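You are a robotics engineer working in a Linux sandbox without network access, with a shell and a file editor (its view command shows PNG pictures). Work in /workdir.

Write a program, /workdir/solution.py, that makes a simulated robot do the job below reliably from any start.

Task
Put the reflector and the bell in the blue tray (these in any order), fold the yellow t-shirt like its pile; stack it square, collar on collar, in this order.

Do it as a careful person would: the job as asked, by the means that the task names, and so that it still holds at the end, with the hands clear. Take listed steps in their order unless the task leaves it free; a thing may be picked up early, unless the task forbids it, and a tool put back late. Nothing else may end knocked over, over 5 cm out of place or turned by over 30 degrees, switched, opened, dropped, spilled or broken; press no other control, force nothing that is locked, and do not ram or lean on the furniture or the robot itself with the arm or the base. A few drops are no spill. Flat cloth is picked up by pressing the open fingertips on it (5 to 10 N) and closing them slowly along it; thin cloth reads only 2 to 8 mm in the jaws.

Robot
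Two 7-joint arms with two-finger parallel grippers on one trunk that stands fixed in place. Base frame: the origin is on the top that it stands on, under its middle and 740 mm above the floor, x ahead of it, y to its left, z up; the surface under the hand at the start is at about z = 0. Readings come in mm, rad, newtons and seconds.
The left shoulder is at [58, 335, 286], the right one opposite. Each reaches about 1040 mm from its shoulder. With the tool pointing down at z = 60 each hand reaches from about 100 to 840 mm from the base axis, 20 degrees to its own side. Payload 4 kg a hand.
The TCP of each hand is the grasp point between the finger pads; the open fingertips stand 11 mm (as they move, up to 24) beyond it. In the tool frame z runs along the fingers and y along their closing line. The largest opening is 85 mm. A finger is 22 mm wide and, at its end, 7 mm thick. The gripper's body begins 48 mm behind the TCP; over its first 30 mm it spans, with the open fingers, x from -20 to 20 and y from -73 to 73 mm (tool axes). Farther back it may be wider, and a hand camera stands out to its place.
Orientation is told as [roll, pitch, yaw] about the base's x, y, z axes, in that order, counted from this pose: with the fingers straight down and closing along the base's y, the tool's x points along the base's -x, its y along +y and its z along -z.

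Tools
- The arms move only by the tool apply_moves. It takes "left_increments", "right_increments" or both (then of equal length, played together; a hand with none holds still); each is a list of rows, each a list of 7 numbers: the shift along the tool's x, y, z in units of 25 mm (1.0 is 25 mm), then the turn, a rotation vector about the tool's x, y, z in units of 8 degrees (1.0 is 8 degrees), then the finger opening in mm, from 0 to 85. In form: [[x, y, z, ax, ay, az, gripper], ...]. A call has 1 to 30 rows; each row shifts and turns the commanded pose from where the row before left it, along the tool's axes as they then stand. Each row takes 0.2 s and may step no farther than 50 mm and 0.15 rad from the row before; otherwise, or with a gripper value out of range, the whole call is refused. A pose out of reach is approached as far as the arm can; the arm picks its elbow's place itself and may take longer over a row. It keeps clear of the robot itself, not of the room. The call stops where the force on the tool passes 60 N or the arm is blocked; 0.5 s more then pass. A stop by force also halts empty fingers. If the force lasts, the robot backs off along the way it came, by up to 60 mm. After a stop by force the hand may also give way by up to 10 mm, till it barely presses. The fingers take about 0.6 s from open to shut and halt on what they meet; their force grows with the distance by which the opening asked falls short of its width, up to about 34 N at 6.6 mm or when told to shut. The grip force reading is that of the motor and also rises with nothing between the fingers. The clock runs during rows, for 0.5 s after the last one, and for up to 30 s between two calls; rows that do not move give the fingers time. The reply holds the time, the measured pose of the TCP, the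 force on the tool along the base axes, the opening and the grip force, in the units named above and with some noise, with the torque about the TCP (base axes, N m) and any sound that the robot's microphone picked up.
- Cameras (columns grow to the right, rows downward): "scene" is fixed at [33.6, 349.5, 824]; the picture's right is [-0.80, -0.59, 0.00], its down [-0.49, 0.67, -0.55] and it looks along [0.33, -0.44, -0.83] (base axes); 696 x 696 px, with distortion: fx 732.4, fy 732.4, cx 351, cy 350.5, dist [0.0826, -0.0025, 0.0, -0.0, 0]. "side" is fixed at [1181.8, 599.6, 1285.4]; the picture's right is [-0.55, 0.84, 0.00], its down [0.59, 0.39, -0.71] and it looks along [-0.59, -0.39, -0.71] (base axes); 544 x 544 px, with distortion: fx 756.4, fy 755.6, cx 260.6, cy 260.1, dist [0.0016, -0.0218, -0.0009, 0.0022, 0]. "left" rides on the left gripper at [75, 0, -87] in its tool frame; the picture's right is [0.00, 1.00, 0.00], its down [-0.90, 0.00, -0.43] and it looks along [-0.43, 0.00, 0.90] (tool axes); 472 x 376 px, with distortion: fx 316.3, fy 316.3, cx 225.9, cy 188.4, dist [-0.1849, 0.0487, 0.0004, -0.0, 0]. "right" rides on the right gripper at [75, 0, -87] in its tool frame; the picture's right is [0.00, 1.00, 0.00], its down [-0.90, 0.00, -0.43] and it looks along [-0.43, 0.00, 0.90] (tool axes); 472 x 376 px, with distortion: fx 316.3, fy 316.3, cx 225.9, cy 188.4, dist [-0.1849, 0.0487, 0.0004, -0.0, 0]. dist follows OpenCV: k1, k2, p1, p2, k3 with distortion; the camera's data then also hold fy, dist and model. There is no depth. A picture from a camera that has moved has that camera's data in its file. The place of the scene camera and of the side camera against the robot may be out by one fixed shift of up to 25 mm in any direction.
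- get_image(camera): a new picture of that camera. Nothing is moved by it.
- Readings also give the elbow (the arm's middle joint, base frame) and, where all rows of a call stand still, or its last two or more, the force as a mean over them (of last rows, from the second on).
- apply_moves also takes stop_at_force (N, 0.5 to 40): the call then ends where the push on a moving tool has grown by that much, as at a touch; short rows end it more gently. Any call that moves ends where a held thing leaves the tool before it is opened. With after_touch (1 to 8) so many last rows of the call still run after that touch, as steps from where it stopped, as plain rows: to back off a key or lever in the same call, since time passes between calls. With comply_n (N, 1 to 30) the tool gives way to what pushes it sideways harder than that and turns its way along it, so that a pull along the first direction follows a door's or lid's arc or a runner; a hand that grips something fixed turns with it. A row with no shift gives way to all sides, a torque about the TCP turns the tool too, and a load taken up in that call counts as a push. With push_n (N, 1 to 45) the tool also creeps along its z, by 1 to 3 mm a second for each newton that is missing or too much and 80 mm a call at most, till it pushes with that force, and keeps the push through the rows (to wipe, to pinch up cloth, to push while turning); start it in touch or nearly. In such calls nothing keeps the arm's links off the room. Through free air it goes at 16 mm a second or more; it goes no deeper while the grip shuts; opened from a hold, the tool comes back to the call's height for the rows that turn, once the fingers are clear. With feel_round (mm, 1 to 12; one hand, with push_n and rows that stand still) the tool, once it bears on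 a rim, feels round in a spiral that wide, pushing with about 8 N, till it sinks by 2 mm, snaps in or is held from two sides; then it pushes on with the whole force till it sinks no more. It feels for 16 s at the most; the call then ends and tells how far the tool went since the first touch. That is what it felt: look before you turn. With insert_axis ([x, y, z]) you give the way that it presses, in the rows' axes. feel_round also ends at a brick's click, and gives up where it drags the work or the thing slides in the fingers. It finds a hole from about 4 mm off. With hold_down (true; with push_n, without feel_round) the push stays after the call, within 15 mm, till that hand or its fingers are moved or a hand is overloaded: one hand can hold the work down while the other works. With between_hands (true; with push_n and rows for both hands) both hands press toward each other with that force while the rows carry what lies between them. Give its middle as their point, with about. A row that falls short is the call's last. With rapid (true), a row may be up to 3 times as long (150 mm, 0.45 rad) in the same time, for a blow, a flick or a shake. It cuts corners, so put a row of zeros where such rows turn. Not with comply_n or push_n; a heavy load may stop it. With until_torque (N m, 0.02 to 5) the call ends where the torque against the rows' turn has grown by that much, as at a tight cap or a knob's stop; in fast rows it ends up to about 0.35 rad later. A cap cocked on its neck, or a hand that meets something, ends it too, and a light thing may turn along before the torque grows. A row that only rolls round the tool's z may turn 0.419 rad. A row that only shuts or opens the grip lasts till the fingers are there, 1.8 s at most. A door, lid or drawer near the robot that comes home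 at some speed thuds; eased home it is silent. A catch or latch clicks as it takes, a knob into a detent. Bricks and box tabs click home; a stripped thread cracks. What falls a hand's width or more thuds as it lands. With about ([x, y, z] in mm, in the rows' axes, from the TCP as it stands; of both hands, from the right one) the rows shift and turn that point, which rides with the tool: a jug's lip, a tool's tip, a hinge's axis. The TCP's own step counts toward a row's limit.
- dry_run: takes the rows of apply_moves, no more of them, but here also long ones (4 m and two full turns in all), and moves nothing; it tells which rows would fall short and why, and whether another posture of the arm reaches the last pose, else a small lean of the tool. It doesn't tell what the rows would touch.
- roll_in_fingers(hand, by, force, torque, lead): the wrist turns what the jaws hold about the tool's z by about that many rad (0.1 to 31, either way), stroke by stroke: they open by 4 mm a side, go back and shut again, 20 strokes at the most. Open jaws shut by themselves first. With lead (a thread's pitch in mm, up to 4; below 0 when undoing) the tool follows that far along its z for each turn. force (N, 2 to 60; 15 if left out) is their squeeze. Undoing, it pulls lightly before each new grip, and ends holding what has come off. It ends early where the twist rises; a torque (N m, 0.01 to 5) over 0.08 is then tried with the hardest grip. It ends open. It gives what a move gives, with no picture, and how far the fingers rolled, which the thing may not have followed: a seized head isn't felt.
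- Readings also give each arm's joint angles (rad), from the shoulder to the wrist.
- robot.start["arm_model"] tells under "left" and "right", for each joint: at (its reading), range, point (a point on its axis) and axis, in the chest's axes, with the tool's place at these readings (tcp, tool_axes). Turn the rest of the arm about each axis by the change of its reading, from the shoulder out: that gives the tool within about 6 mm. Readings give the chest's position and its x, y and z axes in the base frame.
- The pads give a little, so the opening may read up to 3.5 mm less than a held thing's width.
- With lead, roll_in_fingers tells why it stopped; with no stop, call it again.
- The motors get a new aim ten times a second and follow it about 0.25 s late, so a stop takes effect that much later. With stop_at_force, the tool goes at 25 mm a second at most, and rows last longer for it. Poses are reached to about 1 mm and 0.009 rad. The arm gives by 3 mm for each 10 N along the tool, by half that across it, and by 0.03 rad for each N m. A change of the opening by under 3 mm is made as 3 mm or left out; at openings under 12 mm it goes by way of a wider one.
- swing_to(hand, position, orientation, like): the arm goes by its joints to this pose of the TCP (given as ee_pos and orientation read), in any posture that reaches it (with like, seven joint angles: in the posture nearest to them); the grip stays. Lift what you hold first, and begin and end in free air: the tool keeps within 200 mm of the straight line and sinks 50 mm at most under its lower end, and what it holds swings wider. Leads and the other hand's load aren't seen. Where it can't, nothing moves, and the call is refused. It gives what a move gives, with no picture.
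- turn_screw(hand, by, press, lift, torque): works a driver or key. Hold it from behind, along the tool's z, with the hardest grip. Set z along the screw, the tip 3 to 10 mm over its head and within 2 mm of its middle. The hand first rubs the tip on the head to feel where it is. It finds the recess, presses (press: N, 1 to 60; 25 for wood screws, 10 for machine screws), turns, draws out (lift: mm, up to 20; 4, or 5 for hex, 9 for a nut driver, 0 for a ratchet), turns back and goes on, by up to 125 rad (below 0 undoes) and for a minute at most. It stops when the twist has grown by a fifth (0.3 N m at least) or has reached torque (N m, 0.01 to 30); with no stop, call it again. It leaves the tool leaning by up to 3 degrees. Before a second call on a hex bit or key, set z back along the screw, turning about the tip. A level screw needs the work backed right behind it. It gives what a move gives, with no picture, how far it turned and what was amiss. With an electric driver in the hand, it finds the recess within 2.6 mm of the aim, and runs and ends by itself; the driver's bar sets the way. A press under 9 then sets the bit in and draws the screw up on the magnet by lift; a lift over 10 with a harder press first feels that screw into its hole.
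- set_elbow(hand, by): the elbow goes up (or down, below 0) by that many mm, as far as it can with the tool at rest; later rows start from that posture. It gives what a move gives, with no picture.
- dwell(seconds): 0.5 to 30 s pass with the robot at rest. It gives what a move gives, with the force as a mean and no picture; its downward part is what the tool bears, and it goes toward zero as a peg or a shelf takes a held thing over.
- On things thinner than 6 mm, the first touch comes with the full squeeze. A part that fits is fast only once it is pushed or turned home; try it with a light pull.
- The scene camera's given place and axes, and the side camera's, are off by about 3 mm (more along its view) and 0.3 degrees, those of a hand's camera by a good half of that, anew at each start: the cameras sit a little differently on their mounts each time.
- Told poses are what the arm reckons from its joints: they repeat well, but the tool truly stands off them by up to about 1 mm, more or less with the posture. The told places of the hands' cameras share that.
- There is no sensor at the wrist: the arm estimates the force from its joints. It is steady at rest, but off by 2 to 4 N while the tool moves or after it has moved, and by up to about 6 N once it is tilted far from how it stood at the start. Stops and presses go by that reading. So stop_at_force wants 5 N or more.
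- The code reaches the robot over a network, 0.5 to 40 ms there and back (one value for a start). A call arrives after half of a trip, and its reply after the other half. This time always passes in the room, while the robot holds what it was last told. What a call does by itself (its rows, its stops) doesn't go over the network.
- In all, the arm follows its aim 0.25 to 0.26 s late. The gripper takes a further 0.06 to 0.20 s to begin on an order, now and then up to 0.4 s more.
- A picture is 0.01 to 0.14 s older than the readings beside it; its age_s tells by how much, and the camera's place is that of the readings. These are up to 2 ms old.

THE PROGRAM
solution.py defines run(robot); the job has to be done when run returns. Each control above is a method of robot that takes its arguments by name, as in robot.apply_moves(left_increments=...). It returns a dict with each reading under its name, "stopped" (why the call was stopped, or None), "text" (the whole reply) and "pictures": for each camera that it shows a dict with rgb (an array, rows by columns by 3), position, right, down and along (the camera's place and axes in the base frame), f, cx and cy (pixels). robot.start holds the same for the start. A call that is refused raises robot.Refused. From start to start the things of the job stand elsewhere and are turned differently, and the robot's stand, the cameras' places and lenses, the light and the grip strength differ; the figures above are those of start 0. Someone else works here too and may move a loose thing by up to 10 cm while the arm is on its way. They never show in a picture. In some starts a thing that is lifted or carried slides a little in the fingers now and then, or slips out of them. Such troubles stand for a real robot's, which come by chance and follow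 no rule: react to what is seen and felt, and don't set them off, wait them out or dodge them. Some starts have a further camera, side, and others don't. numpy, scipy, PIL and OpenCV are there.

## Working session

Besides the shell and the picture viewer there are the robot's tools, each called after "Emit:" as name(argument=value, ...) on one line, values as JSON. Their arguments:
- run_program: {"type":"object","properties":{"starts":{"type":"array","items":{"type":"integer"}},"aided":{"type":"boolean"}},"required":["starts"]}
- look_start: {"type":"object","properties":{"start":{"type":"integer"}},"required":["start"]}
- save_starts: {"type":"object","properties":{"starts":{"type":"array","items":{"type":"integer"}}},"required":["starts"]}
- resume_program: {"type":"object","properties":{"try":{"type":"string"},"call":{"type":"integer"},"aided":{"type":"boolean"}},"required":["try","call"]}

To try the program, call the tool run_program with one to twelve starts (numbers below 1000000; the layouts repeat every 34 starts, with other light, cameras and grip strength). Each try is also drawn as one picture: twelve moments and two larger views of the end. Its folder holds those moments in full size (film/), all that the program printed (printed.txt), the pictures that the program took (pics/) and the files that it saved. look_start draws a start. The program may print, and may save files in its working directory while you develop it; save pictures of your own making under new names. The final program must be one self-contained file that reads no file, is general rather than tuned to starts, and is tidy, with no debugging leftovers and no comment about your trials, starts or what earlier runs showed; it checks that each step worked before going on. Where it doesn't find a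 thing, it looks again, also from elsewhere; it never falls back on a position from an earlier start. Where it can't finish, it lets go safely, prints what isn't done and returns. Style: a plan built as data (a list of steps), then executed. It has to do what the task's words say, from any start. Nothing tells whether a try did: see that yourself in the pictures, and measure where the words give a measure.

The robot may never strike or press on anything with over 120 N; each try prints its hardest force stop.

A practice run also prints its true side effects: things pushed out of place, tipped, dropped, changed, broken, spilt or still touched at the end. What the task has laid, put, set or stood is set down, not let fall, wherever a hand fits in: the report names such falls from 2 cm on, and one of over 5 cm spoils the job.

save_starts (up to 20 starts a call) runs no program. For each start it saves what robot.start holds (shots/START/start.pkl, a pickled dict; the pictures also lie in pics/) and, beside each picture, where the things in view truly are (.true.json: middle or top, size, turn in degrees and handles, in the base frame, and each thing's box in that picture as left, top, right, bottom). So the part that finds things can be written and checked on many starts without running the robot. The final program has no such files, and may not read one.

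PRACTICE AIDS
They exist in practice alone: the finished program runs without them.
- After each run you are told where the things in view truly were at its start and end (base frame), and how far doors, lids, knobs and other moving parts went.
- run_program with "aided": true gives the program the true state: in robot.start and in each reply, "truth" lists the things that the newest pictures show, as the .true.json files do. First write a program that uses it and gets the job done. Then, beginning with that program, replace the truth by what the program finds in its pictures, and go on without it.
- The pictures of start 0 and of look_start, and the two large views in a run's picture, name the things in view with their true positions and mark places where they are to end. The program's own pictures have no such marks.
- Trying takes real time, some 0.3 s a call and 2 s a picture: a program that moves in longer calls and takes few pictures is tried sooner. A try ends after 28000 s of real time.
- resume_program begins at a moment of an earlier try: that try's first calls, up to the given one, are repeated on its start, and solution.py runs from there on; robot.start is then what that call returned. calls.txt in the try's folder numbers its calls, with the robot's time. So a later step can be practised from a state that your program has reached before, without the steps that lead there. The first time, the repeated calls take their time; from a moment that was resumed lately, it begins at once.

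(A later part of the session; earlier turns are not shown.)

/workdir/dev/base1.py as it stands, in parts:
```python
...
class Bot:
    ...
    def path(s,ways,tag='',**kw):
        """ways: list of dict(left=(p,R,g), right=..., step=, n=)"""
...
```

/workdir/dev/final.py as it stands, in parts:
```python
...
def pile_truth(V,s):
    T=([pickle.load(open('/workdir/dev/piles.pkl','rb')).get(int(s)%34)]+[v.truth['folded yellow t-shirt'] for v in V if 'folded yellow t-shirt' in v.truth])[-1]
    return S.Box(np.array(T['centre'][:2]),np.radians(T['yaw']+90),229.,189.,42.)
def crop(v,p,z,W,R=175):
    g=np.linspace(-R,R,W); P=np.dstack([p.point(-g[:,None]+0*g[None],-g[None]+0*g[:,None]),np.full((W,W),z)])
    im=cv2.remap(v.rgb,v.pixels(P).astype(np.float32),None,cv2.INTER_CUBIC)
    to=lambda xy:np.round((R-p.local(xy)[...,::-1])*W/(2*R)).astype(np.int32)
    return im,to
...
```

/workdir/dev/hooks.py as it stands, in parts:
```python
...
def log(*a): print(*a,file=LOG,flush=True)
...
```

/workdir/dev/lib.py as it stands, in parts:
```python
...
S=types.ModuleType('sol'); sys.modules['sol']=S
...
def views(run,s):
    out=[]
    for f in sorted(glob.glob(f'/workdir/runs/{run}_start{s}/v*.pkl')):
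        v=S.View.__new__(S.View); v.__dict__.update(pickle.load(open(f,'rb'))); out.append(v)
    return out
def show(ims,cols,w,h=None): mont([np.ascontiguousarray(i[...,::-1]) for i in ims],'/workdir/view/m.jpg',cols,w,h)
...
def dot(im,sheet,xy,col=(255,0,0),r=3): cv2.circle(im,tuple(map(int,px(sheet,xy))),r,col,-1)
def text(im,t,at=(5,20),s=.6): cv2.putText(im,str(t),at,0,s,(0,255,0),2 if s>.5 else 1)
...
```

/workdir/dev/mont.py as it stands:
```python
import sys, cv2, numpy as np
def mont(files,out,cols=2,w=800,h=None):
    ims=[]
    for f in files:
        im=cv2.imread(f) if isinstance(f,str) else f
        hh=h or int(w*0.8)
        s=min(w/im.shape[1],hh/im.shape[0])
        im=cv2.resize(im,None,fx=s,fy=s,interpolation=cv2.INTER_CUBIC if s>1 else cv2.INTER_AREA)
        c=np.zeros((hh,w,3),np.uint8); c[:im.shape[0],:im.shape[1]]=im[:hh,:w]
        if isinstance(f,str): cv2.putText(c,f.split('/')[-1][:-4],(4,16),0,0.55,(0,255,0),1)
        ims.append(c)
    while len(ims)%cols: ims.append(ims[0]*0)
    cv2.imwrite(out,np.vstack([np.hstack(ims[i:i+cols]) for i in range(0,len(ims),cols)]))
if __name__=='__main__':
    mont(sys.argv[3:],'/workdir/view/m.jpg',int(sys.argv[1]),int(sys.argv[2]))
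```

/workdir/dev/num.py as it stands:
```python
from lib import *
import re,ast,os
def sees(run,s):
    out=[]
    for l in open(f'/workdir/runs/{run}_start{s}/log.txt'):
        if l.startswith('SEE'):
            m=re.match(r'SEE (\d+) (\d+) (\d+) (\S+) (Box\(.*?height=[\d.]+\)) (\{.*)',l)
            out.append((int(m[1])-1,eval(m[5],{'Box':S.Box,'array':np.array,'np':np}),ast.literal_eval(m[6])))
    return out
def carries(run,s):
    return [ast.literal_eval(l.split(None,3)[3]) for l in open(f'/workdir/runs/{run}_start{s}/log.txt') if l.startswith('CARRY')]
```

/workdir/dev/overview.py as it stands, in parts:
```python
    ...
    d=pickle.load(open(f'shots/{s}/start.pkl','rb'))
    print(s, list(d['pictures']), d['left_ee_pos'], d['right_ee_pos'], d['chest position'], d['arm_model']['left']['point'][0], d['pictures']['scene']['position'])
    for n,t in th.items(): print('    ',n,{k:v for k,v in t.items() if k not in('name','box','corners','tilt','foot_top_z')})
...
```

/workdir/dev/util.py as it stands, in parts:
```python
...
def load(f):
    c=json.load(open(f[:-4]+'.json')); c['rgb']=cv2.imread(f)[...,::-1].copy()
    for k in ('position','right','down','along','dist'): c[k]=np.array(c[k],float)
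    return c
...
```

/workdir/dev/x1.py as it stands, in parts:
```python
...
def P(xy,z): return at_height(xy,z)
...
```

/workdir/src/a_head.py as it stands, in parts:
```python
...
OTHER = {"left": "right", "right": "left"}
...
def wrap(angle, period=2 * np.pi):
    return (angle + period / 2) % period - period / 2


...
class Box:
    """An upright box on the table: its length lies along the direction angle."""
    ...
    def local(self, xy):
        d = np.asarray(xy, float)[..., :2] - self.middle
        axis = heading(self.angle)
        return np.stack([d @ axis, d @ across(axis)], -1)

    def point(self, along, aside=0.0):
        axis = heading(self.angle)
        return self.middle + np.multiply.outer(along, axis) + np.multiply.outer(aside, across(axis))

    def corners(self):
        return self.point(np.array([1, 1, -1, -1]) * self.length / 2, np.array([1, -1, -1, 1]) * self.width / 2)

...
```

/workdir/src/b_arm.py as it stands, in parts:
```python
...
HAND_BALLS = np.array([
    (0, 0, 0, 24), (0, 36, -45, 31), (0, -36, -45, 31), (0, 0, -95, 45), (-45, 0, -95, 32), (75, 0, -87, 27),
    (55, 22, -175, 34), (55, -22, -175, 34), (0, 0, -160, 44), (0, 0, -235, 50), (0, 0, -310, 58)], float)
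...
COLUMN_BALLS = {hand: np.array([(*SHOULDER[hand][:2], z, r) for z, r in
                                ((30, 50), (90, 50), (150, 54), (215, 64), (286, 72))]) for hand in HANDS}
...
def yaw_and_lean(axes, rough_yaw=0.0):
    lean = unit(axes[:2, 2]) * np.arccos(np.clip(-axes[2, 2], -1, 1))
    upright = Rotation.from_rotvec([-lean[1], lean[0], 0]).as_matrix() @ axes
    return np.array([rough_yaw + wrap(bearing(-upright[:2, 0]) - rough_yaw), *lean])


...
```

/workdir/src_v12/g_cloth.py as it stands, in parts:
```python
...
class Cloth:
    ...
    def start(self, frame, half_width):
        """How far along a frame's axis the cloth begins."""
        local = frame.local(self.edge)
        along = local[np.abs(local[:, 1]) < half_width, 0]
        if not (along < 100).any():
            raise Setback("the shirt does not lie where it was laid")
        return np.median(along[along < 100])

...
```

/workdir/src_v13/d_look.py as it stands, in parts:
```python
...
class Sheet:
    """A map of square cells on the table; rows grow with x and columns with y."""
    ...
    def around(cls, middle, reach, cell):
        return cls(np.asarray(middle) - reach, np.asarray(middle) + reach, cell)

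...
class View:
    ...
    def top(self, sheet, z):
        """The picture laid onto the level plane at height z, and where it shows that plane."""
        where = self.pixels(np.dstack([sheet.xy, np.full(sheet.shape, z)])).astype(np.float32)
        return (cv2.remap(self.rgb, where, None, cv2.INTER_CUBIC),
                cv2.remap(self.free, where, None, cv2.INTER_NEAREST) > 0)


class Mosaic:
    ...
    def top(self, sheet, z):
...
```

View /workdir/view/m.jpg

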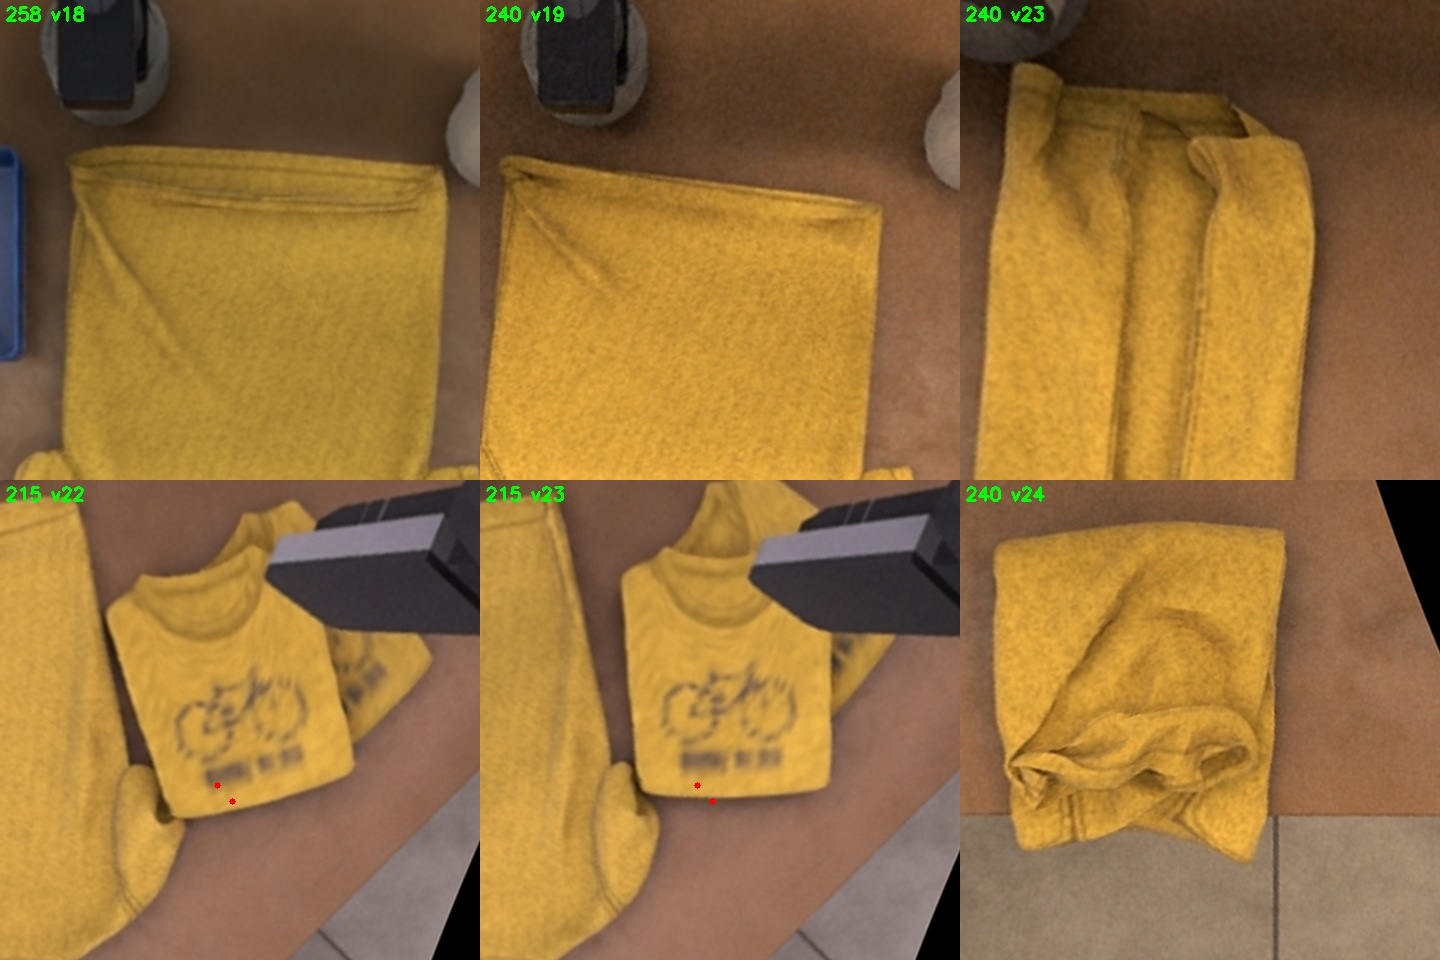

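```bash
cd /workdir/dev; export OMP_NUM_THREADS=1; sed -n '/^4[6-9] /,/^CARRY 70/p' ../runs/017_start215/log.txt | cut -c1-200; cat > z2.py <<'E'
from lib import *
ims=[]; V=views('017',215)
for k,v in enumerate(V):
    t=v.truth.get('folded yellow t-shirt'); print(k,t and (t['centre'],t['yaw']),end='; ')
for k in (5,17,18,19,20,21):
    v=V[k]; sh=S.Sheet.around((330,-200),330,660/480); im=v.top(sh,20.)[0].copy(); text(im,f'v{k}')
    dot(im,sh,(381,-203)); dot(im,sh,(179,-213))
    ims.append(im)
show(ims,3,480,480)
E
python3 z2.py
```

```text
46 apply_moves t 87.4 real 5 stopped in row 2 (right hand): the force on the tool changed by as much as was asked; the commanded pose now lies on the row's line, as far along as the tool got [('l', [2
47 apply_moves t 89.3 real 4 None [('l', [251.2, -65.1, 303.3], [1.0, -0.3, -0.2], 85.2), ('r', [697.3, -480.3, 112.1], [-1.5, 0.3, -0.9], 58.5)] elb 36.0 20.0
48 apply_moves t 91.1 real 3 None [('l', [251.2, -65.1, 303.4], [1.0, -0.2, 0.0], 85.2), ('r', [675.3, -449.2, 173.7], [-1.3, 0.7, 0.7], 85.2)] elb 36.0 4.0
VIEW 18 right
50 apply_moves t 93.2 real 3 None [('l', [251.2, -65.1, 303.4], [1.0, -0.3, 0.0], 85.2), ('r', [642.1, -484.7, 173.2], [-2.4, 0.6, -0.7], 85.2)] elb 36.0 24.0
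VIEW 19 right
52 apply_moves t 106.6 real 15 None [('l', [451.2, -270.9, 296.9], [1.2, 0.9, 2.1], 85.2), ('r', [642.3, -484.5, 173.0], [-2.4, 0.7, -0.9], 85.2)] elb 29.0 23.0
VIEW 20 left
SEE 20 53 31128 0.0 Box(middle=array([ 162., -406.]), angle=np.float64(0.17453292519943295), length=0, width=0, height=0.0) {'name': 'yellow t-shirt', 'centre': [463.0, -279.0, 32.0], 'corners': [[351
CARRY 53 0.4 {'left': [381.0, -203.0, 1.0, 146.0, -0.0, 0.0, 179.0, -213.0, 10.0, 100.0, -0.0, 0.0], 'right': [562.0, -324.0, 1.0, -214.0, -0.0, 0.0, 244.0, -582.0, 10.0, -260.0, -15.0, -3.0]}
54 apply_moves t 110.8 real 5 None [('l', [378.3, -201.8, 93.5], [0.7, -0.4, 0.7], 35.5), ('r', [561.3, -323.6, 96.0], [-2.9, 0.4, 0.2], 35.5)] elb 64.0 15.0
55 apply_moves t 114.7 real 94 None [('l', [380.6, -203.1, 26.3], [0.1, 0.7, 3.3], 4.0), ('r', [563.1, -323.5, 27.3], [0.1, 1.5, 4.3], 2.8)] elb 68.0 15.0
56 apply_moves t 116.2 real 50 None [('l', [415.5, -179.7, 244.0], [0.7, 0.1, -1.1], 3.5), ('r', [560.9, -368.2, 242.9], [-1.6, 0.4, -2.7], 2.5)] elb 59.0 1.0
57 apply_moves t 120.2 real 97 None [('l', [360.9, -110.4, 249.8], [1.1, 0.4, -0.6], 3.5), ('r', [615.4, -438.7, 247.7], [-3.4, 2.6, -1.3], 2.5)] elb 84.0 2.0
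58 apply_moves t 125.0 real 132 None [('l', [179.2, -211.6, 32.4], [-0.7, -0.7, -0.1], 3.5), ('r', [250.6, -580.7, 32.9], [-1.2, 0.6, 1.9], 2.5)] elb 111.0 53.0
59 apply_moves t 127.2 real 44 None [('l', [178.4, -211.7, 123.2], [0.1, -0.7, 0.0], 33.5), ('r', [260.4, -578.8, 120.9], [-0.4, 1.0, -1.4], 34.5)] elb 107.0 43.0
CARRIED True
60 apply_moves t 130.3 real 5 None [('l', [434.2, -192.9, 438.5], [1.4, -0.6, -1.0], 85.2), ('r', [335.1, -722.9, 263.4], [-1.8, 2.2, 0.6], 34.5)] elb 103.0 26.0
VIEW 21 left
SEE 21 61 97148 0.0 Box(middle=array([ 162., -406.]), angle=np.float64(0.17453292519943295), length=0, width=0, height=0.0) {'name': 'yellow t-shirt', 'centre': [319.0, -402.0, 9.0], 'corners': [[254.
CARRY 61 1.0 {'left': [485.0, -245.0, 1.0, 81.0, -2.0, -15.0, 150.0, -254.0, 10.0, 87.0, -16.0, -14.0], 'right': [514.0, -540.0, 1.0, -264.0, 1.0, -7.0, 203.0, -553.0, 10.0, -258.0, -28.0, -13.0]}
62 apply_moves t 134.0 real 6 None [('l', [486.2, -240.5, 95.7], [1.8, -0.4, -0.4], 36.0), ('r', [513.4, -537.1, 95.2], [-2.6, 1.6, 0.4], 34.5)] elb 108.0 47.0
63 apply_moves t 137.9 real 62 None [('l', [486.3, -240.8, 26.9], [1.1, -0.3, 3.2], 4.0), ('r', [513.8, -538.0, 27.3], [-3.3, 2.2, 1.2], 2.5)] elb 111.0 51.0
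64 apply_moves t 144.6 real 146 None [('l', [161.7, -244.8, 38.1], [1.0, -0.5, -0.6], 2.8), ('r', [220.9, -549.5, 37.4], [-1.8, 1.1, 0.9], 2.0)] elb 161.0 93.0
65 apply_moves t 145.3 real 17 None [('l', [157.5, -249.3, 32.7], [2.0, -0.3, -0.4], 2.8), ('r', [215.3, -548.1, 31.2], [-1.7, 1.2, 0.7], 2.0)] elb 161.0 94.0
66 apply_moves t 147.4 real 37 None [('l', [168.5, -239.1, 120.3], [1.1, -1.3, -0.9], 33.5), ('r', [234.0, -540.0, 115.8], [-1.3, 0.6, -0.9], 34.5)] elb 159.0 72.0
CARRIED True
67 apply_moves t 150.6 real 5 None [('l', [435.5, -193.3, 438.9], [1.6, -0.6, -1.2], 84.8), ('r', [336.2, -723.6, 265.2], [-2.6, 2.4, -1.6], 34.0)] elb 112.0 40.0
VIEW 22 left
69 apply_moves t 152.2 real 2 None [('l', [414.0, -108.6, 509.5], [2.2, -0.3, -1.1], 84.8), ('r', [336.3, -723.3, 265.1], [-1.9, 2.6, -0.9], 34.0)] elb 131.0 40.0
VIEW 23 left
SEE 23 70 152028 0.0 Box(middle=array([ 162., -406.]), angle=np.float64(0.17453292519943295), length=0, width=0, height=0.0) {'name': 'yellow t-shirt', 'centre': [373.0, -362.0, 5.0], 'corners': [[188
CARRY 70 1.7 {'left': [132.0, -251.0, 1.0, 176.0, -30.0, 2.0, 155.0, -370.0, 12.0, 172.0, -31.0, -11.0], 'right': [404.0, -107.0, 1.0, -184.0, -15.0, 1.0, 457.0, -384.0, 12.0, -184.0, -15.0, 1.0]}
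0 ([251.0, -72.0, 31.0], 136.0); 1 ([251.0, -72.0, 31.0], 136.0); 2 ([251.0, -72.0, 31.0], 136.0); 3 ([251.0, -72.0, 31.0], 136.0); 4 ([251.0, -72.0, 31.0], 136.0); 5 ([251.0, -72.0, 31.0], 136.0); 6 ([251.0, -72.0, 31.0], 136.0); 7 ([251.0, -72.0, 31.0], 136.0); 8 ([251.0, -72.0, 31.0], 136.0); 9 ([251.0, -72.0, 31.0], 136.0); 10 ([251.0, -72.0, 31.0], 136.0); 11 ([251.0, -72.0, 31.0], 136.0); 12 ([251.0, -72.0, 31.0], 136.0); 13 ([251.0, -72.0, 31.0], 136.0); 14 ([251.0, -72.0, 31.0], 136.0); 15 ([251.0, -72.0, 31.0], 136.0); 16 ([251.0, -72.0, 31.0], 136.0); 17 ([251.0, -72.0, 31.0], 136.0); 18 ([251.0, -72.0, 31.0], 136.0); 19 ([251.0, -72.0, 31.0], 136.0); 20 ([295.0, -108.0, 31.0], 105.0); 21 ([295.0, -108.0, 31.0], 105.0); 22 ([295.0, -108.0, 31.0], 105.0); 23 ([287.0, -92.0, 31.0], 92.0); 
```

View /workdir/view/m.jpg

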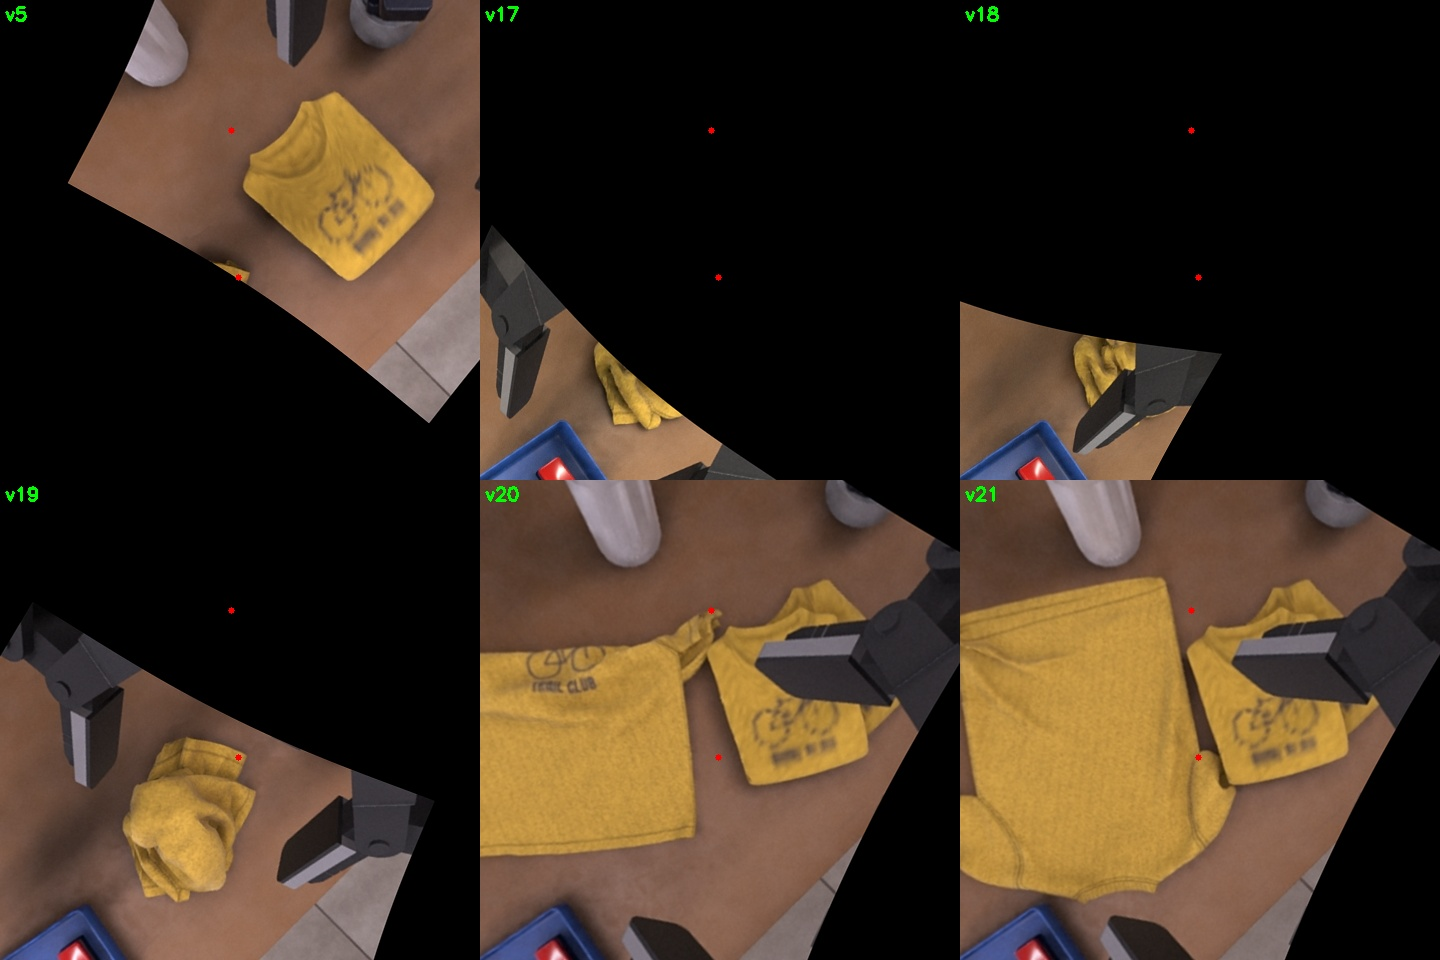

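```bash
cd /workdir/dev; export OMP_NUM_THREADS=1; cat > z3.py <<'E'
from lib import *
import os
for d in sorted(glob.glob('/workdir/runs/*')):
    run,s=os.path.basename(d).split('_start')
    if len(sys.argv)>1 and run not in sys.argv[1:]: continue
    try: V=views(run,s)
    except Exception as e: continue
    last={}; out=[]
    for k,v in enumerate(V):
        for n,t in getattr(v,'truth',{}).items():
            if n=='yellow t-shirt': continue
            p=np.array([*t['centre'][:2],t.get('yaw',0)])
            if n in last and (np.abs(p-last[n])[:2].max()>4 or (n not in('bell','reflector') and abs(S.wrap(p[2]-last[n][2],180))>3)) and not (n in ('bell','reflector') and np.linalg.norm(p[:2]-last[n][:2])>105): out.append(f'v{k} {n[:9]} {(p-last[n]).round()}')
            last[n]=p
    if out: print(run,s,len(V),out)
E
python3 z3.py; ls ../runs/017_start215; cat ../runs/017_start215/printed.txt
```

```text
calls.txt
film
film.png
log.txt
pics
printed.txt
solution.py
state053.pkl
state061.pkl
state070.pkl
state076.pkl
v001.pkl
v002.pkl
v003.pkl
v004.pkl
v005.pkl
v006.pkl
v007.pkl
v008.pkl
v009.pkl
v010.pkl
v011.pkl
v012.pkl
v013.pkl
v014.pkl
v015.pkl
v016.pkl
v017.pkl
v018.pkl
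v019.pkl
v020.pkl
v021.pkl
v022.pkl
v023.pkl
v024.pkl
[4.0, 2.8] [4.0, 2.5] [2.5, 0.0] LOST SETBACK fold_side the move ended early: out of reach
SETBACK the move ended early: out of reachTraceback (most recent call last):
  File "/workdir/dev/z3.py", line 12, in <module>
    p=np.array([*t['centre'][:2],t.get('yaw',0)])
                 ~^^^^^^^^^^
KeyError: 'centre'
```

```bash
cd /workdir/dev; export OMP_NUM_THREADS=1; sed -i "s/if n=='yellow t-shirt': continue/if n=='yellow t-shirt' or 'centre' not in t: continue/" z3.py; python3 z3.py | cut -c1-400; python3 - <<'E'
from lib import *
print(views('017',230)[-1].truth)
E
```

```text
010 53 21 ['v14 bell [18. 84.  0.]']
010 56 17 ['v14 bell [-103.   -5.  -21.]']
011 44 22 ['v14 bell [-71.  16.  -7.]']
011 66 21 ['v14 bell [ 59. -56. -12.]']
012 75 30 ['v14 bell [-59. -53.   2.]']
012 79 33 ['v9 reflector [-19.  61.   8.]']
012 81 25 ['v9 reflector [-75.  29.   1.]']
017 204 31 ['v9 reflector [18. 64.  9.]']
017 215 24 ['v20 folded ye [ 44. -36. -31.]', 'v23 folded ye [ -8.  16. -13.]']
017 226 29 ['v14 bell [-101.   -9.  -15.]']
017 230 34 ['v21 reflector [  26.   37. -355.]', 'v21 bell [ 35.  26. -30.]', 'v21 blue tray [18. -6.  5.]']
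{'reflector': {'name': 'reflector', 'centre': [226.0, -96.0, 16.0], 'size': [62.0, 38.0, 24.0], 'yaw': -175.0, 'tilt': 0, 'foot_top_z': [4.0, 28.0]}, 'club tray': {'name': 'club tray', 'top': [183.0, -141.0, 4.0], 'size': [124.0, 164.0], 'yaw': 95.0}, 'bell': {'name': 'bell', 'centre': [169.0, -108.0, 22.0], 'size': [56.0, 44.0, 35.0], 'yaw': -30.0, 'tilt': 0, 'foot_top_z': [4.0, 39.0]}, 'yellow t-shirt': {'name': 'yellow t-shirt', 'centre': [187.0, 567.0, 47.0], 'corners': [[65.0, 635.0, 14.0], [128.0, 441.0, 48.0], [302.0, 555.0, 38.0], [222.0, 684.0, 28.0]], 'top_z': 78.0, 'own_corners': [[175.0, 451.0, 2.0], [65.0, 635.0, 14.0], [142.0, 534.0, 53.0], [210.0, 545.0, 53.0]], 'lies_open': 0.29, 'neck': [101.0, 491.0, 43.0]}, 'folded yellow t-shirt': {'name': 'folded yellow t-shirt', 'centre': [120.0, 537.0, 31.0], 'size': [189.0, 229.0, 21.0], 'yaw': 114.0, 'tilt': 0, 'foot_top_z': [21.0, 42.0]}, 'clipboard': {'name': 'clipboard', 'centre': [-210.0, 800.0, 9.0], 'size': [228.0, 320.0, 18.0], 'yaw': 174.0, 'tilt': 0, 'foot_top_z': [0.0, 18.0]}, 'blue tray': {'name': 'blue tray', 'centre': [183.0, -141.0, 18.0], 'size': [130.0, 170.0, 35.0], 'yaw': 95.0, 'tilt': 0, 'foot_top_z': [0.0, 35.0]}}
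```

View /workdir/runs/017_start215/film.png

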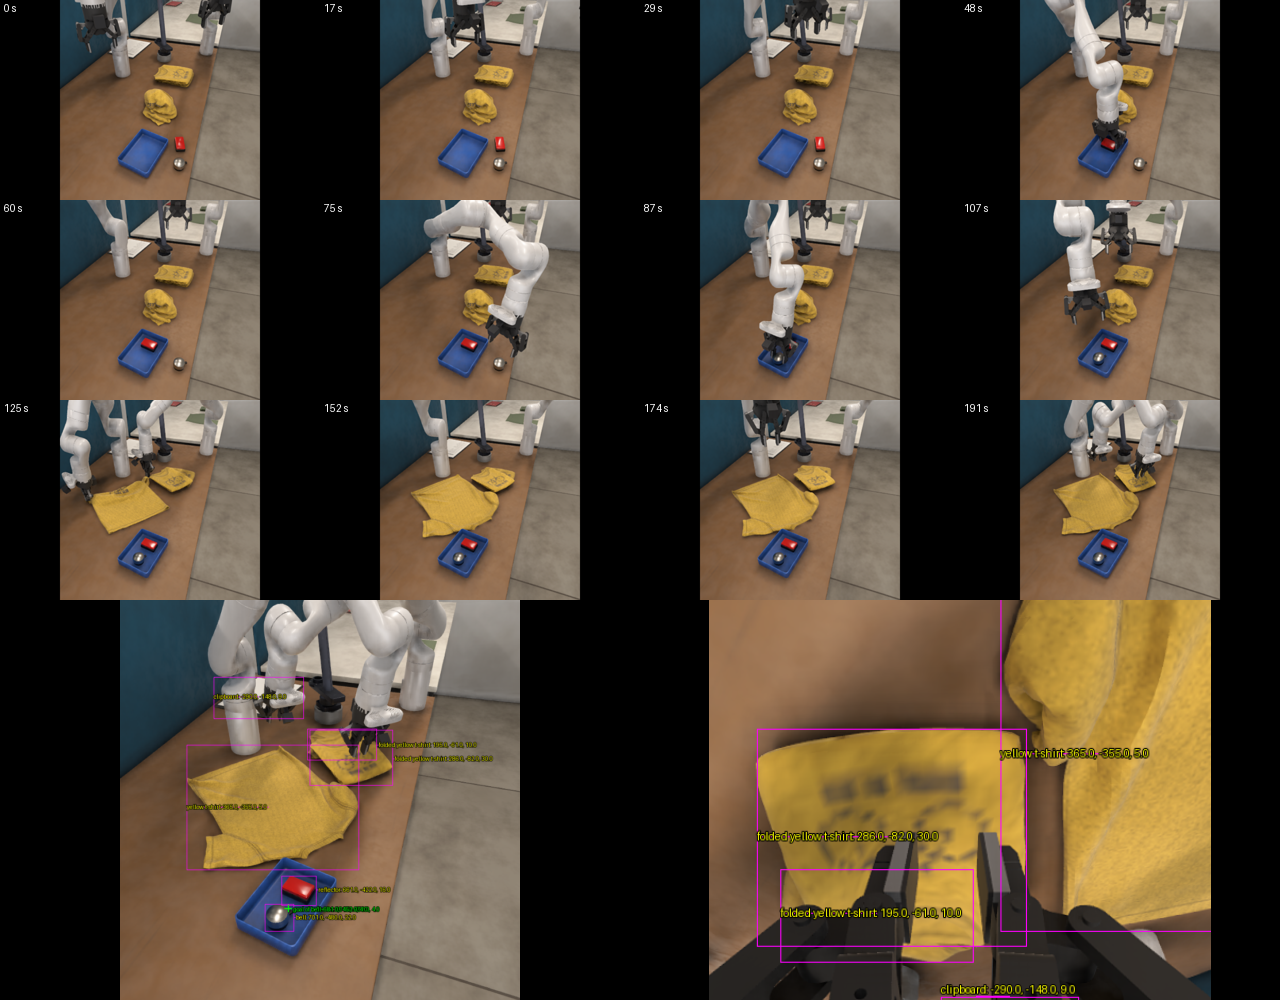

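```bash
cd /workdir; ls runs/016_start172/pics runs/016_start172/film runs/014_start172/pics | head -80; cat dev/x5.py dev/body.py dev/exp.json; for s in 204 212 226 239 240 244 257 270; do echo $s $(ls runs/017_start$s/film | tail -4) $(grep -A6 "^CARRY" runs/017_start$s/log.txt | tail -7 | grep apply | awk '{print $4}'); done
```

```text
runs/014_start172/pics:
121_right.json
121_right.png
126_right.json
126_right.png
128_right.json
128_right.png
130_right.json
130_right.png
132_right.json
132_right.png
134_right.json
134_right.png
136_right.json
136_right.png
139_right.json
139_right.png
141_right.json
141_right.png
143_right.json
143_right.png
145_left.json
145_left.png

runs/016_start172/film:
00_246s.png
01_246s.png
02_262s.png
03_262s.png
04_262s.png
05_262s.png
06_277s.png
07_277s.png
08_277s.png
09_277s.png
10_285s.png
11_285s.png

runs/016_start172/pics:
122_right.json
122_right.png
130_right.json
130_right.png
import json, glob
EXP=json.load(open('/workdir/dev/exp.json'))
def restore(robot):
    d='/workdir/runs/%s/'%EXP['try']; st=pickle.load(open(sorted(glob.glob(d+'state*.pkl'))[-1],'rb'))
    scene=Scene(robot); scene.table=Box(**st['table']); scene.fixed=[Box(**b) for b in st['fixed']]
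    for n,b in st['things'].items(): scene.note(n,Box(**b))
    scene.frame=Box(**st['frame']); scene.place=Box(**st['place']); scene.shirt=Box(**st['shirt']); scene.seen=np.ones(scene.sheet.shape,bool)
    k=[int(l.split()[1]) for l in open(d+'log.txt') if l.startswith('SEE')][-1]
    v=View.__new__(View); v.__dict__.update(pickle.load(open(d+'v%03d.pkl'%k,'rb')))
    scene.cloth=Cloth([v],scene.shirt.middle,14.,scene.things['pile'])
    for h in HANDS: scene.arms.grip[h]=min(scene.arms.width(h),85)
    return scene
def watcher(arms,hand,target,others):
    g=np.array(list(itertools.product(np.arange(250,760,40),np.arange(-300,500,40),(200,280,360),np.radians((20,30,40,50)))))
    yaw=bearing(target[:2]-g[:,:2]); e=easy_yaw(hand,g); yaw=e+wrap(yaw-e)
    poses=np.column_stack([g[:,:3],yaw,g[:,3:]*heading(yaw)]); ax=tool_axes(poses)
    cam=poses[:,:3]+ax@(CAMERA_PLACE-[0,0,24]); d=target-cam; look=ax@CAMERA_AXES[:,2]
    c,b=strain(hand,poses,arms.limits)
    c+=crowding(gap(b[:,None],ARM_RADII,posture(OTHER[hand],others)[2][None],ARM_RADII).min(1),60)
    c+=30*np.arccos(np.clip((unit(d)*look).sum(1),-1,1))**2+np.abs(np.linalg.norm(d,axis=1)-480)/60+6*unit(d)[:,2]**2
    return poses[c.argmin()]
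def packet_of(scene):
    frame, cloth = scene.frame, scene.cloth
    fold, end = cloth.ends(frame, 50)[0], collar_end(scene, frame)
    aside = frame.local(cloth.sheet.xy[cloth.mask])[:, 1].mean()
    return Box(frame.point((fold + end) / 2, aside), frame.angle, end - fold, 2 * SHOULDER_HALF)
def filmed(scene,tracks,opening,stops,step=35):
    arms=scene.arms; paths,cost=easiest(either_way([tracks]),arms.limits); (hand,path),=paths.items(); o=OTHER[hand]
    log('PATH',hand,round(cost,1),np.round(np.column_stack([path[:,:3],np.degrees(path[:,3:])])).tolist())
    path[0]=resting_on(path[0])
    arms.travel({hand:raised(path[0],70),o:watcher(arms,o,at_height(scene.things['pile'].point(60),110),path)},{hand:opening,o:OPEN})
    pinch(arms,{hand:path[0]},opening); a=0
    for b in list(stops)+[len(path)-1]:
        follow_holding(arms,{hand:path[a:b+1]},step); a=b; snap(arms,o)
    release(arms,[hand]); snap(arms,o)
def run(robot):
    robot=Rob(robot); scene=restore(robot); globals().update(EXP.get('set',{}))
    exec(open('/workdir/dev/body.py').read(),dict(globals(),scene=scene,arms=scene.arms,pile=scene.things['pile'],robot=robot))
    log('END',len(VIEWS),TRUTH); print({k:TRUTH['yellow t-shirt'][k] for k in ('centre','top_z','corners')})
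carry_cloth(scene,[plan_stack(packet_of(scene),pile,arms.limits)],PACKET_OPENING,step=35)
look_at(arms,disc(pile.middle,170),nearest=400)
arms.travel({'left':from_polar('left',[-.3,520,420,0,0,0])},{})
arms.travel({'right':watcher(arms,'right',at_height(pile.middle,50),arms.pose['left'][None])},{'right':85.}); snap(arms,'right')
{"try":"013_start172"}
204 08_186s.png 09_226s.png 10_252s.png 11_295s.png 273.1 278.2 284.7 287.4 289.6
212 08_168s.png 09_202s.png 10_229s.png 11_268s.png 245.0 250.0 257.3 260.0 262.3
226 08_185s.png 09_222s.png 10_249s.png 11_282s.png 260.2 265.3 271.8 274.1 276.2
239 08_158s.png 09_192s.png 10_216s.png 11_261s.png 236.3 240.8 247.3 249.8 252.2
240 08_190s.png 09_230s.png 10_259s.png 11_292s.png 254.3 258.8 265.3 268.4 270.9
244 08_147s.png 09_179s.png 10_202s.png 11_246s.png 221.1 225.6 232.3 235.2 237.5
257 08_169s.png 09_209s.png 10_232s.png 11_270s.png 242.5 247.1 253.6 257.4 259.5
270 08_177s.png 09_201s.png 10_244s.png 11_280s.png 257.9 262.4 269.0 271.4 274.2
```

```bash
cd /workdir/dev; export OMP_NUM_THREADS=1; cat > own.py <<'E'
from lib import *
from final import pile_truth
from num import *
for a in sys.argv[1:]:
    run,s=a.split('_start'); V=views(run,s); p=pile_truth(V,s); E=sees(run,s); k,fr,T0=E[-1]; T=V[-1].truth['yellow t-shirt']
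    def f(b,P,o=(0,0),m=(1,1)): P=np.array(P,float).reshape(-1,3); return np.column_stack([(b.local(P)-o)*m,P[:,2]]).round().astype(int).tolist()
    c=carries(run,s)[-1]; mid=fr.local((np.array(c['left'][:2])+c['right'][:2])/2)
    print(s,'packet',f(fr,T0['own_corners'],mid+(94,0),(1,-1)),'neck',f(fr,T0['neck'],mid+(94,0),(1,-1)))
    print('    pile  ',f(p,T['own_corners']),'neck',f(p,T['neck']),'hands',[p.local(q[6:8]).round().tolist() for q in c.values()],[q[10:12] for q in c.values()])
E
python3 own.py 016_start172 2>/dev/null; python3 own.py 017_start{204,226,212,240,244,257,239,270}; cat > z2.py <<'E'
from lib import *
from num import *
from final import crop
ims=[]
for s in (204,226,212,240,244,257,239,270):
    V=views('017',s); E=sees('017',s); k,fr,T=E[-1]; c=carries('017',s)[-1]; mid=fr.local((np.array(c['left'][:2])+c['right'][:2])/2)
    b=S.Box(fr.point(mid[0]+94,mid[1]),fr.angle,229,189); im,to=crop(V[k],b,20.,380); cv2.polylines(im,[to(b.corners())],True,(0,255,0),1)
    for q in T['own_corners']: cv2.circle(im,tuple(map(int,to(np.array(q)))),3,(255,0,0),-1)
    text(im,s); ims.append(im)
show(ims,4,380,380)
E
python3 z2.py
```

```text
204 packet [[66, 33, 25], [74, -19, 14], [11, 55, 9], [11, 35, 21]] neck [[117, 16, 2]]
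    pile   [[35, 11, 46], [25, -91, 44], [45, -5, 58], [12, 15, 61]] neck [[115, -37, 42]] hands [[-92.0, -74.0], [-92.0, 38.0]] [[-10.0, -11.0], [-19.0, 27.0]]
226 packet [[42, 31, 50], [60, -20, 32], [12, 37, 9], [15, -32, 10]] neck [[87, -3, -29]]
    pile   [[69, 37, 48], [51, -45, 53], [39, 25, 60], [15, -41, 62]] neck [[115, -25, 43]] hands [[-83.0, -64.0], [-85.0, 60.0]] [[-31.0, -13.0], [-5.0, 54.0]]
212 packet [[60, 17, 20], [72, -26, 18], [20, 55, 10], [13, -1, 12]] neck [[116, 24, 2]]
    pile   [[34, 4, 48], [32, -129, 7], [44, 19, 63], [11, -23, 54]] neck [[122, 4, 40]] hands [[-87.0, -72.0], [-89.0, 40.0]] [[-20.0, -22.0], [-23.0, 21.0]]
240 packet [[44, 29, 43], [25, -4, 37], [0, 53, 14], [12, 4, 17]] neck [[83, -1, -33]]
    pile   [[55, 38, 46], [12, -117, 3], [21, 51, 60], [20, 0, 52]] neck [[126, 26, 37]] hands [[-89.0, -70.0], [-89.0, 42.0]] [[-33.0, 1.0], [-27.0, 45.0]]
244 packet [[54, 32, 36], [36, -21, 27], [31, 19, 11], [25, -69, 14]] neck [[84, -21, -46]]
    pile   [[38, 83, 49], [6, -45, 47], [25, 41, 59], [27, -42, 43]] neck [[113, -10, 44]] hands [[-92.0, -39.0], [-92.0, 73.0]] [[-26.0, -26.0], [-35.0, 12.0]]
257 packet [[55, 9, 42], [58, -17, 32], [21, 37, 14], [53, 26, 21]] neck [[106, -3, -22]]
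    pile   [[14, 27, 43], [32, -58, 47], [34, 42, 47], [33, 21, 46]] neck [[118, 19, 42]] hands [[-90.0, -60.0], [-90.0, 64.0]] [[-24.0, -28.0], [1.0, 52.0]]
239 packet [[53, 15, 24], [55, -22, 12], [38, -5, 10], [3, -48, 11]] neck [[115, -13, 2]]
    pile   [[10, 87, 53], [30, -50, 52], [49, 6, 49], [0, -33, 56]] neck [[116, 4, 44]] hands [[-93.0, -65.0], [-94.0, 59.0]] [[-31.0, 1.0], [-20.0, 27.0]]
270 packet [[71, 33, 22], [79, -28, 32], [-13, 55, 14], [14, -48, 16]] neck [[93, 16, 2]]
    pile   [[61, 40, 43], [81, -98, 54], [11, 46, 61], [5, -65, 49]] neck [[95, 21, 43]] hands [[-84.0, -65.0], [-86.0, 59.0]] [[-48.0, -29.0], [-15.0, 0.0]]
```

View /workdir/view/m.jpg

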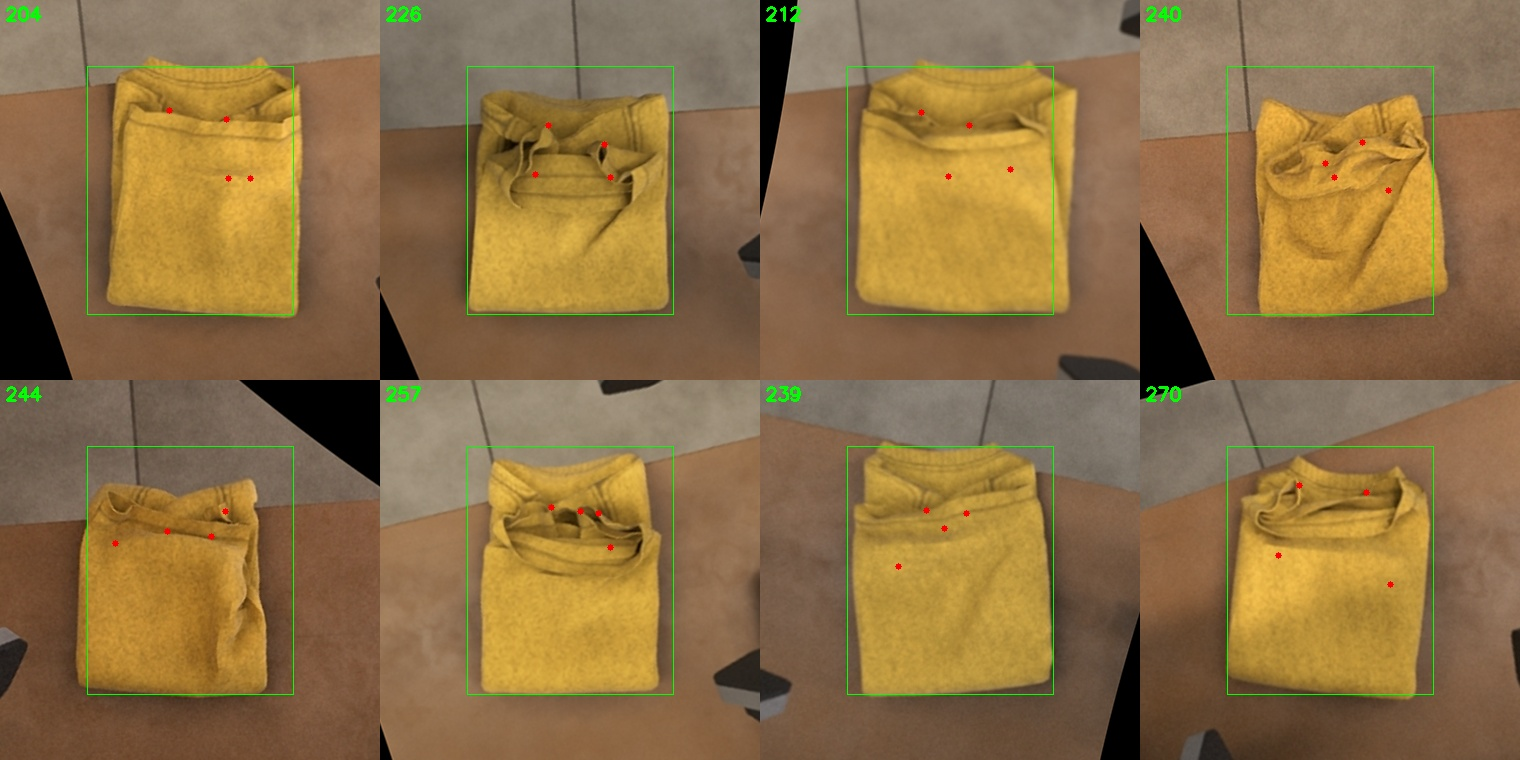

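```bash
cd /workdir/dev; export OMP_NUM_THREADS=1; cat > cal.py <<'E'
from lib import *
import re,ast,os
from scipy.spatial.transform import Rotation as R
st=pickle.load(open('/workdir/shots/0/start.pkl','rb')); M=st['arm_model']
def fk(h,q):
    m=M[h]; J=m['joints'] if 'joints' in m else m
    T=np.eye(4); pts=[]
    for j,a in zip(J,q):
        r=R.from_rotvec(np.array(j['axis'])*(a-j['at'])).as_matrix(); p=np.array(j['point']); A=np.eye(4); A[:3,:3]=r; A[:3,3]=p-r@p; T=T@A
    return T[:3,:3]@np.array(m['tcp'])+T[:3,3]+[0,0,285.6], T[:3,:3]@np.array(m['tool_axes']).T
print({k:(v if k!='joints' else v[0]) for k,v in M['left'].items()})
for f in sorted(glob.glob('/workdir/runs/01[2-9]*/log.txt')+glob.glob('/workdir/runs/02*/log.txt')):
    for l in open(f):
        if 'TEXT' in l and "robot's body" in l:
            Q=ast.literal_eval(l[l.rindex('[['):]); h=re.search(r'(left|right) hand out',l)[1]; short=re.search(r'short by (\S+)',l)[1]
            B={}
            for hh,q in zip(S.HANDS,Q):
                p,A=fk(hh,q); B[hh]=p+S.HAND_BALLS[:,:3]@A.T
                if hh==h: tip=p+24*A[:,2]; lean=S.yaw_and_lean(A)
            out=[]
            for n,O in (('colL',S.COLUMN_BALLS['left']),('colR',S.COLUMN_BALLS['right']),('mast',S.MAST_BALLS),('hand',np.column_stack([B[S.OTHER[h]],S.HAND_BALLS[:,3]]))):
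                d=np.linalg.norm(B[h][:,None]-O[None,:,:3],axis=-1)-S.HAND_BALLS[:,3:]-O[:,3]
                if d.min()<70: out.append((n,round(d.min()),*map(int,np.unravel_index(d.argmin(),d.shape))))
            print(f.split('/')[3],h,short,tip.round(),np.degrees(lean).round(),out)
E
python3 cal.py
```

```text
{'at': [-0.47927, 0.33755, -1.16902, 1.46992, 0.31015, 1.53624, 2.46318], 'range': [[-3.05433, 3.05433], [-2.19911, 2.19911], [-3.05433, 3.05433], [0.03491, 2.53073], [-3.05433, 3.05433], [-2.04204, 2.04204], [-3.05433, 3.05433]], 'point': [[60.0, 330.0, -128.3], [57.5, 334.8, 0.0], [116.4, 372.6, 198.5], [174.5, 399.9, 399.0], [332.8, 264.3, 393.9], [415.1, 197.6, 390.3], [415.1, 197.5, 222.8]], 'axis': [[0.0, 0.0, -1.0], [-0.4611, 0.8874, 0.0], [0.2939, 0.1527, 0.9436], [0.5903, 0.7474, -0.3048], [0.7776, -0.6279, -0.0339], [0.6282, 0.778, 0.0002], [0.0007, -0.0003, -1.0]], 'slides': [False, False, False, False, False, False, False], 'tcp': [415.2, 197.4, 80.8], 'tool_axes': [[-1.0, 0.0009, -0.0007], [0.0009, 1.0, -0.0003], [0.0007, -0.0003, -1.0]]}Traceback (most recent call last):
  File "/workdir/dev/cal.py", line 18, in <module>
    p,A=fk(hh,q); B[hh]=p+S.HAND_BALLS[:,:3]@A.T
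        ~~^^^^^^
  File "/workdir/dev/cal.py", line 9, in fk
    r=R.from_rotvec(np.array(j['axis'])*(a-j['at'])).as_matrix(); p=np.array(j['point']); A=np.eye(4); A[:3,:3]=r; A[:3,3]=p-r@p; T=T@A
                             ~^^^^^^^^
TypeError: string indices must be integers, not 'str'
```

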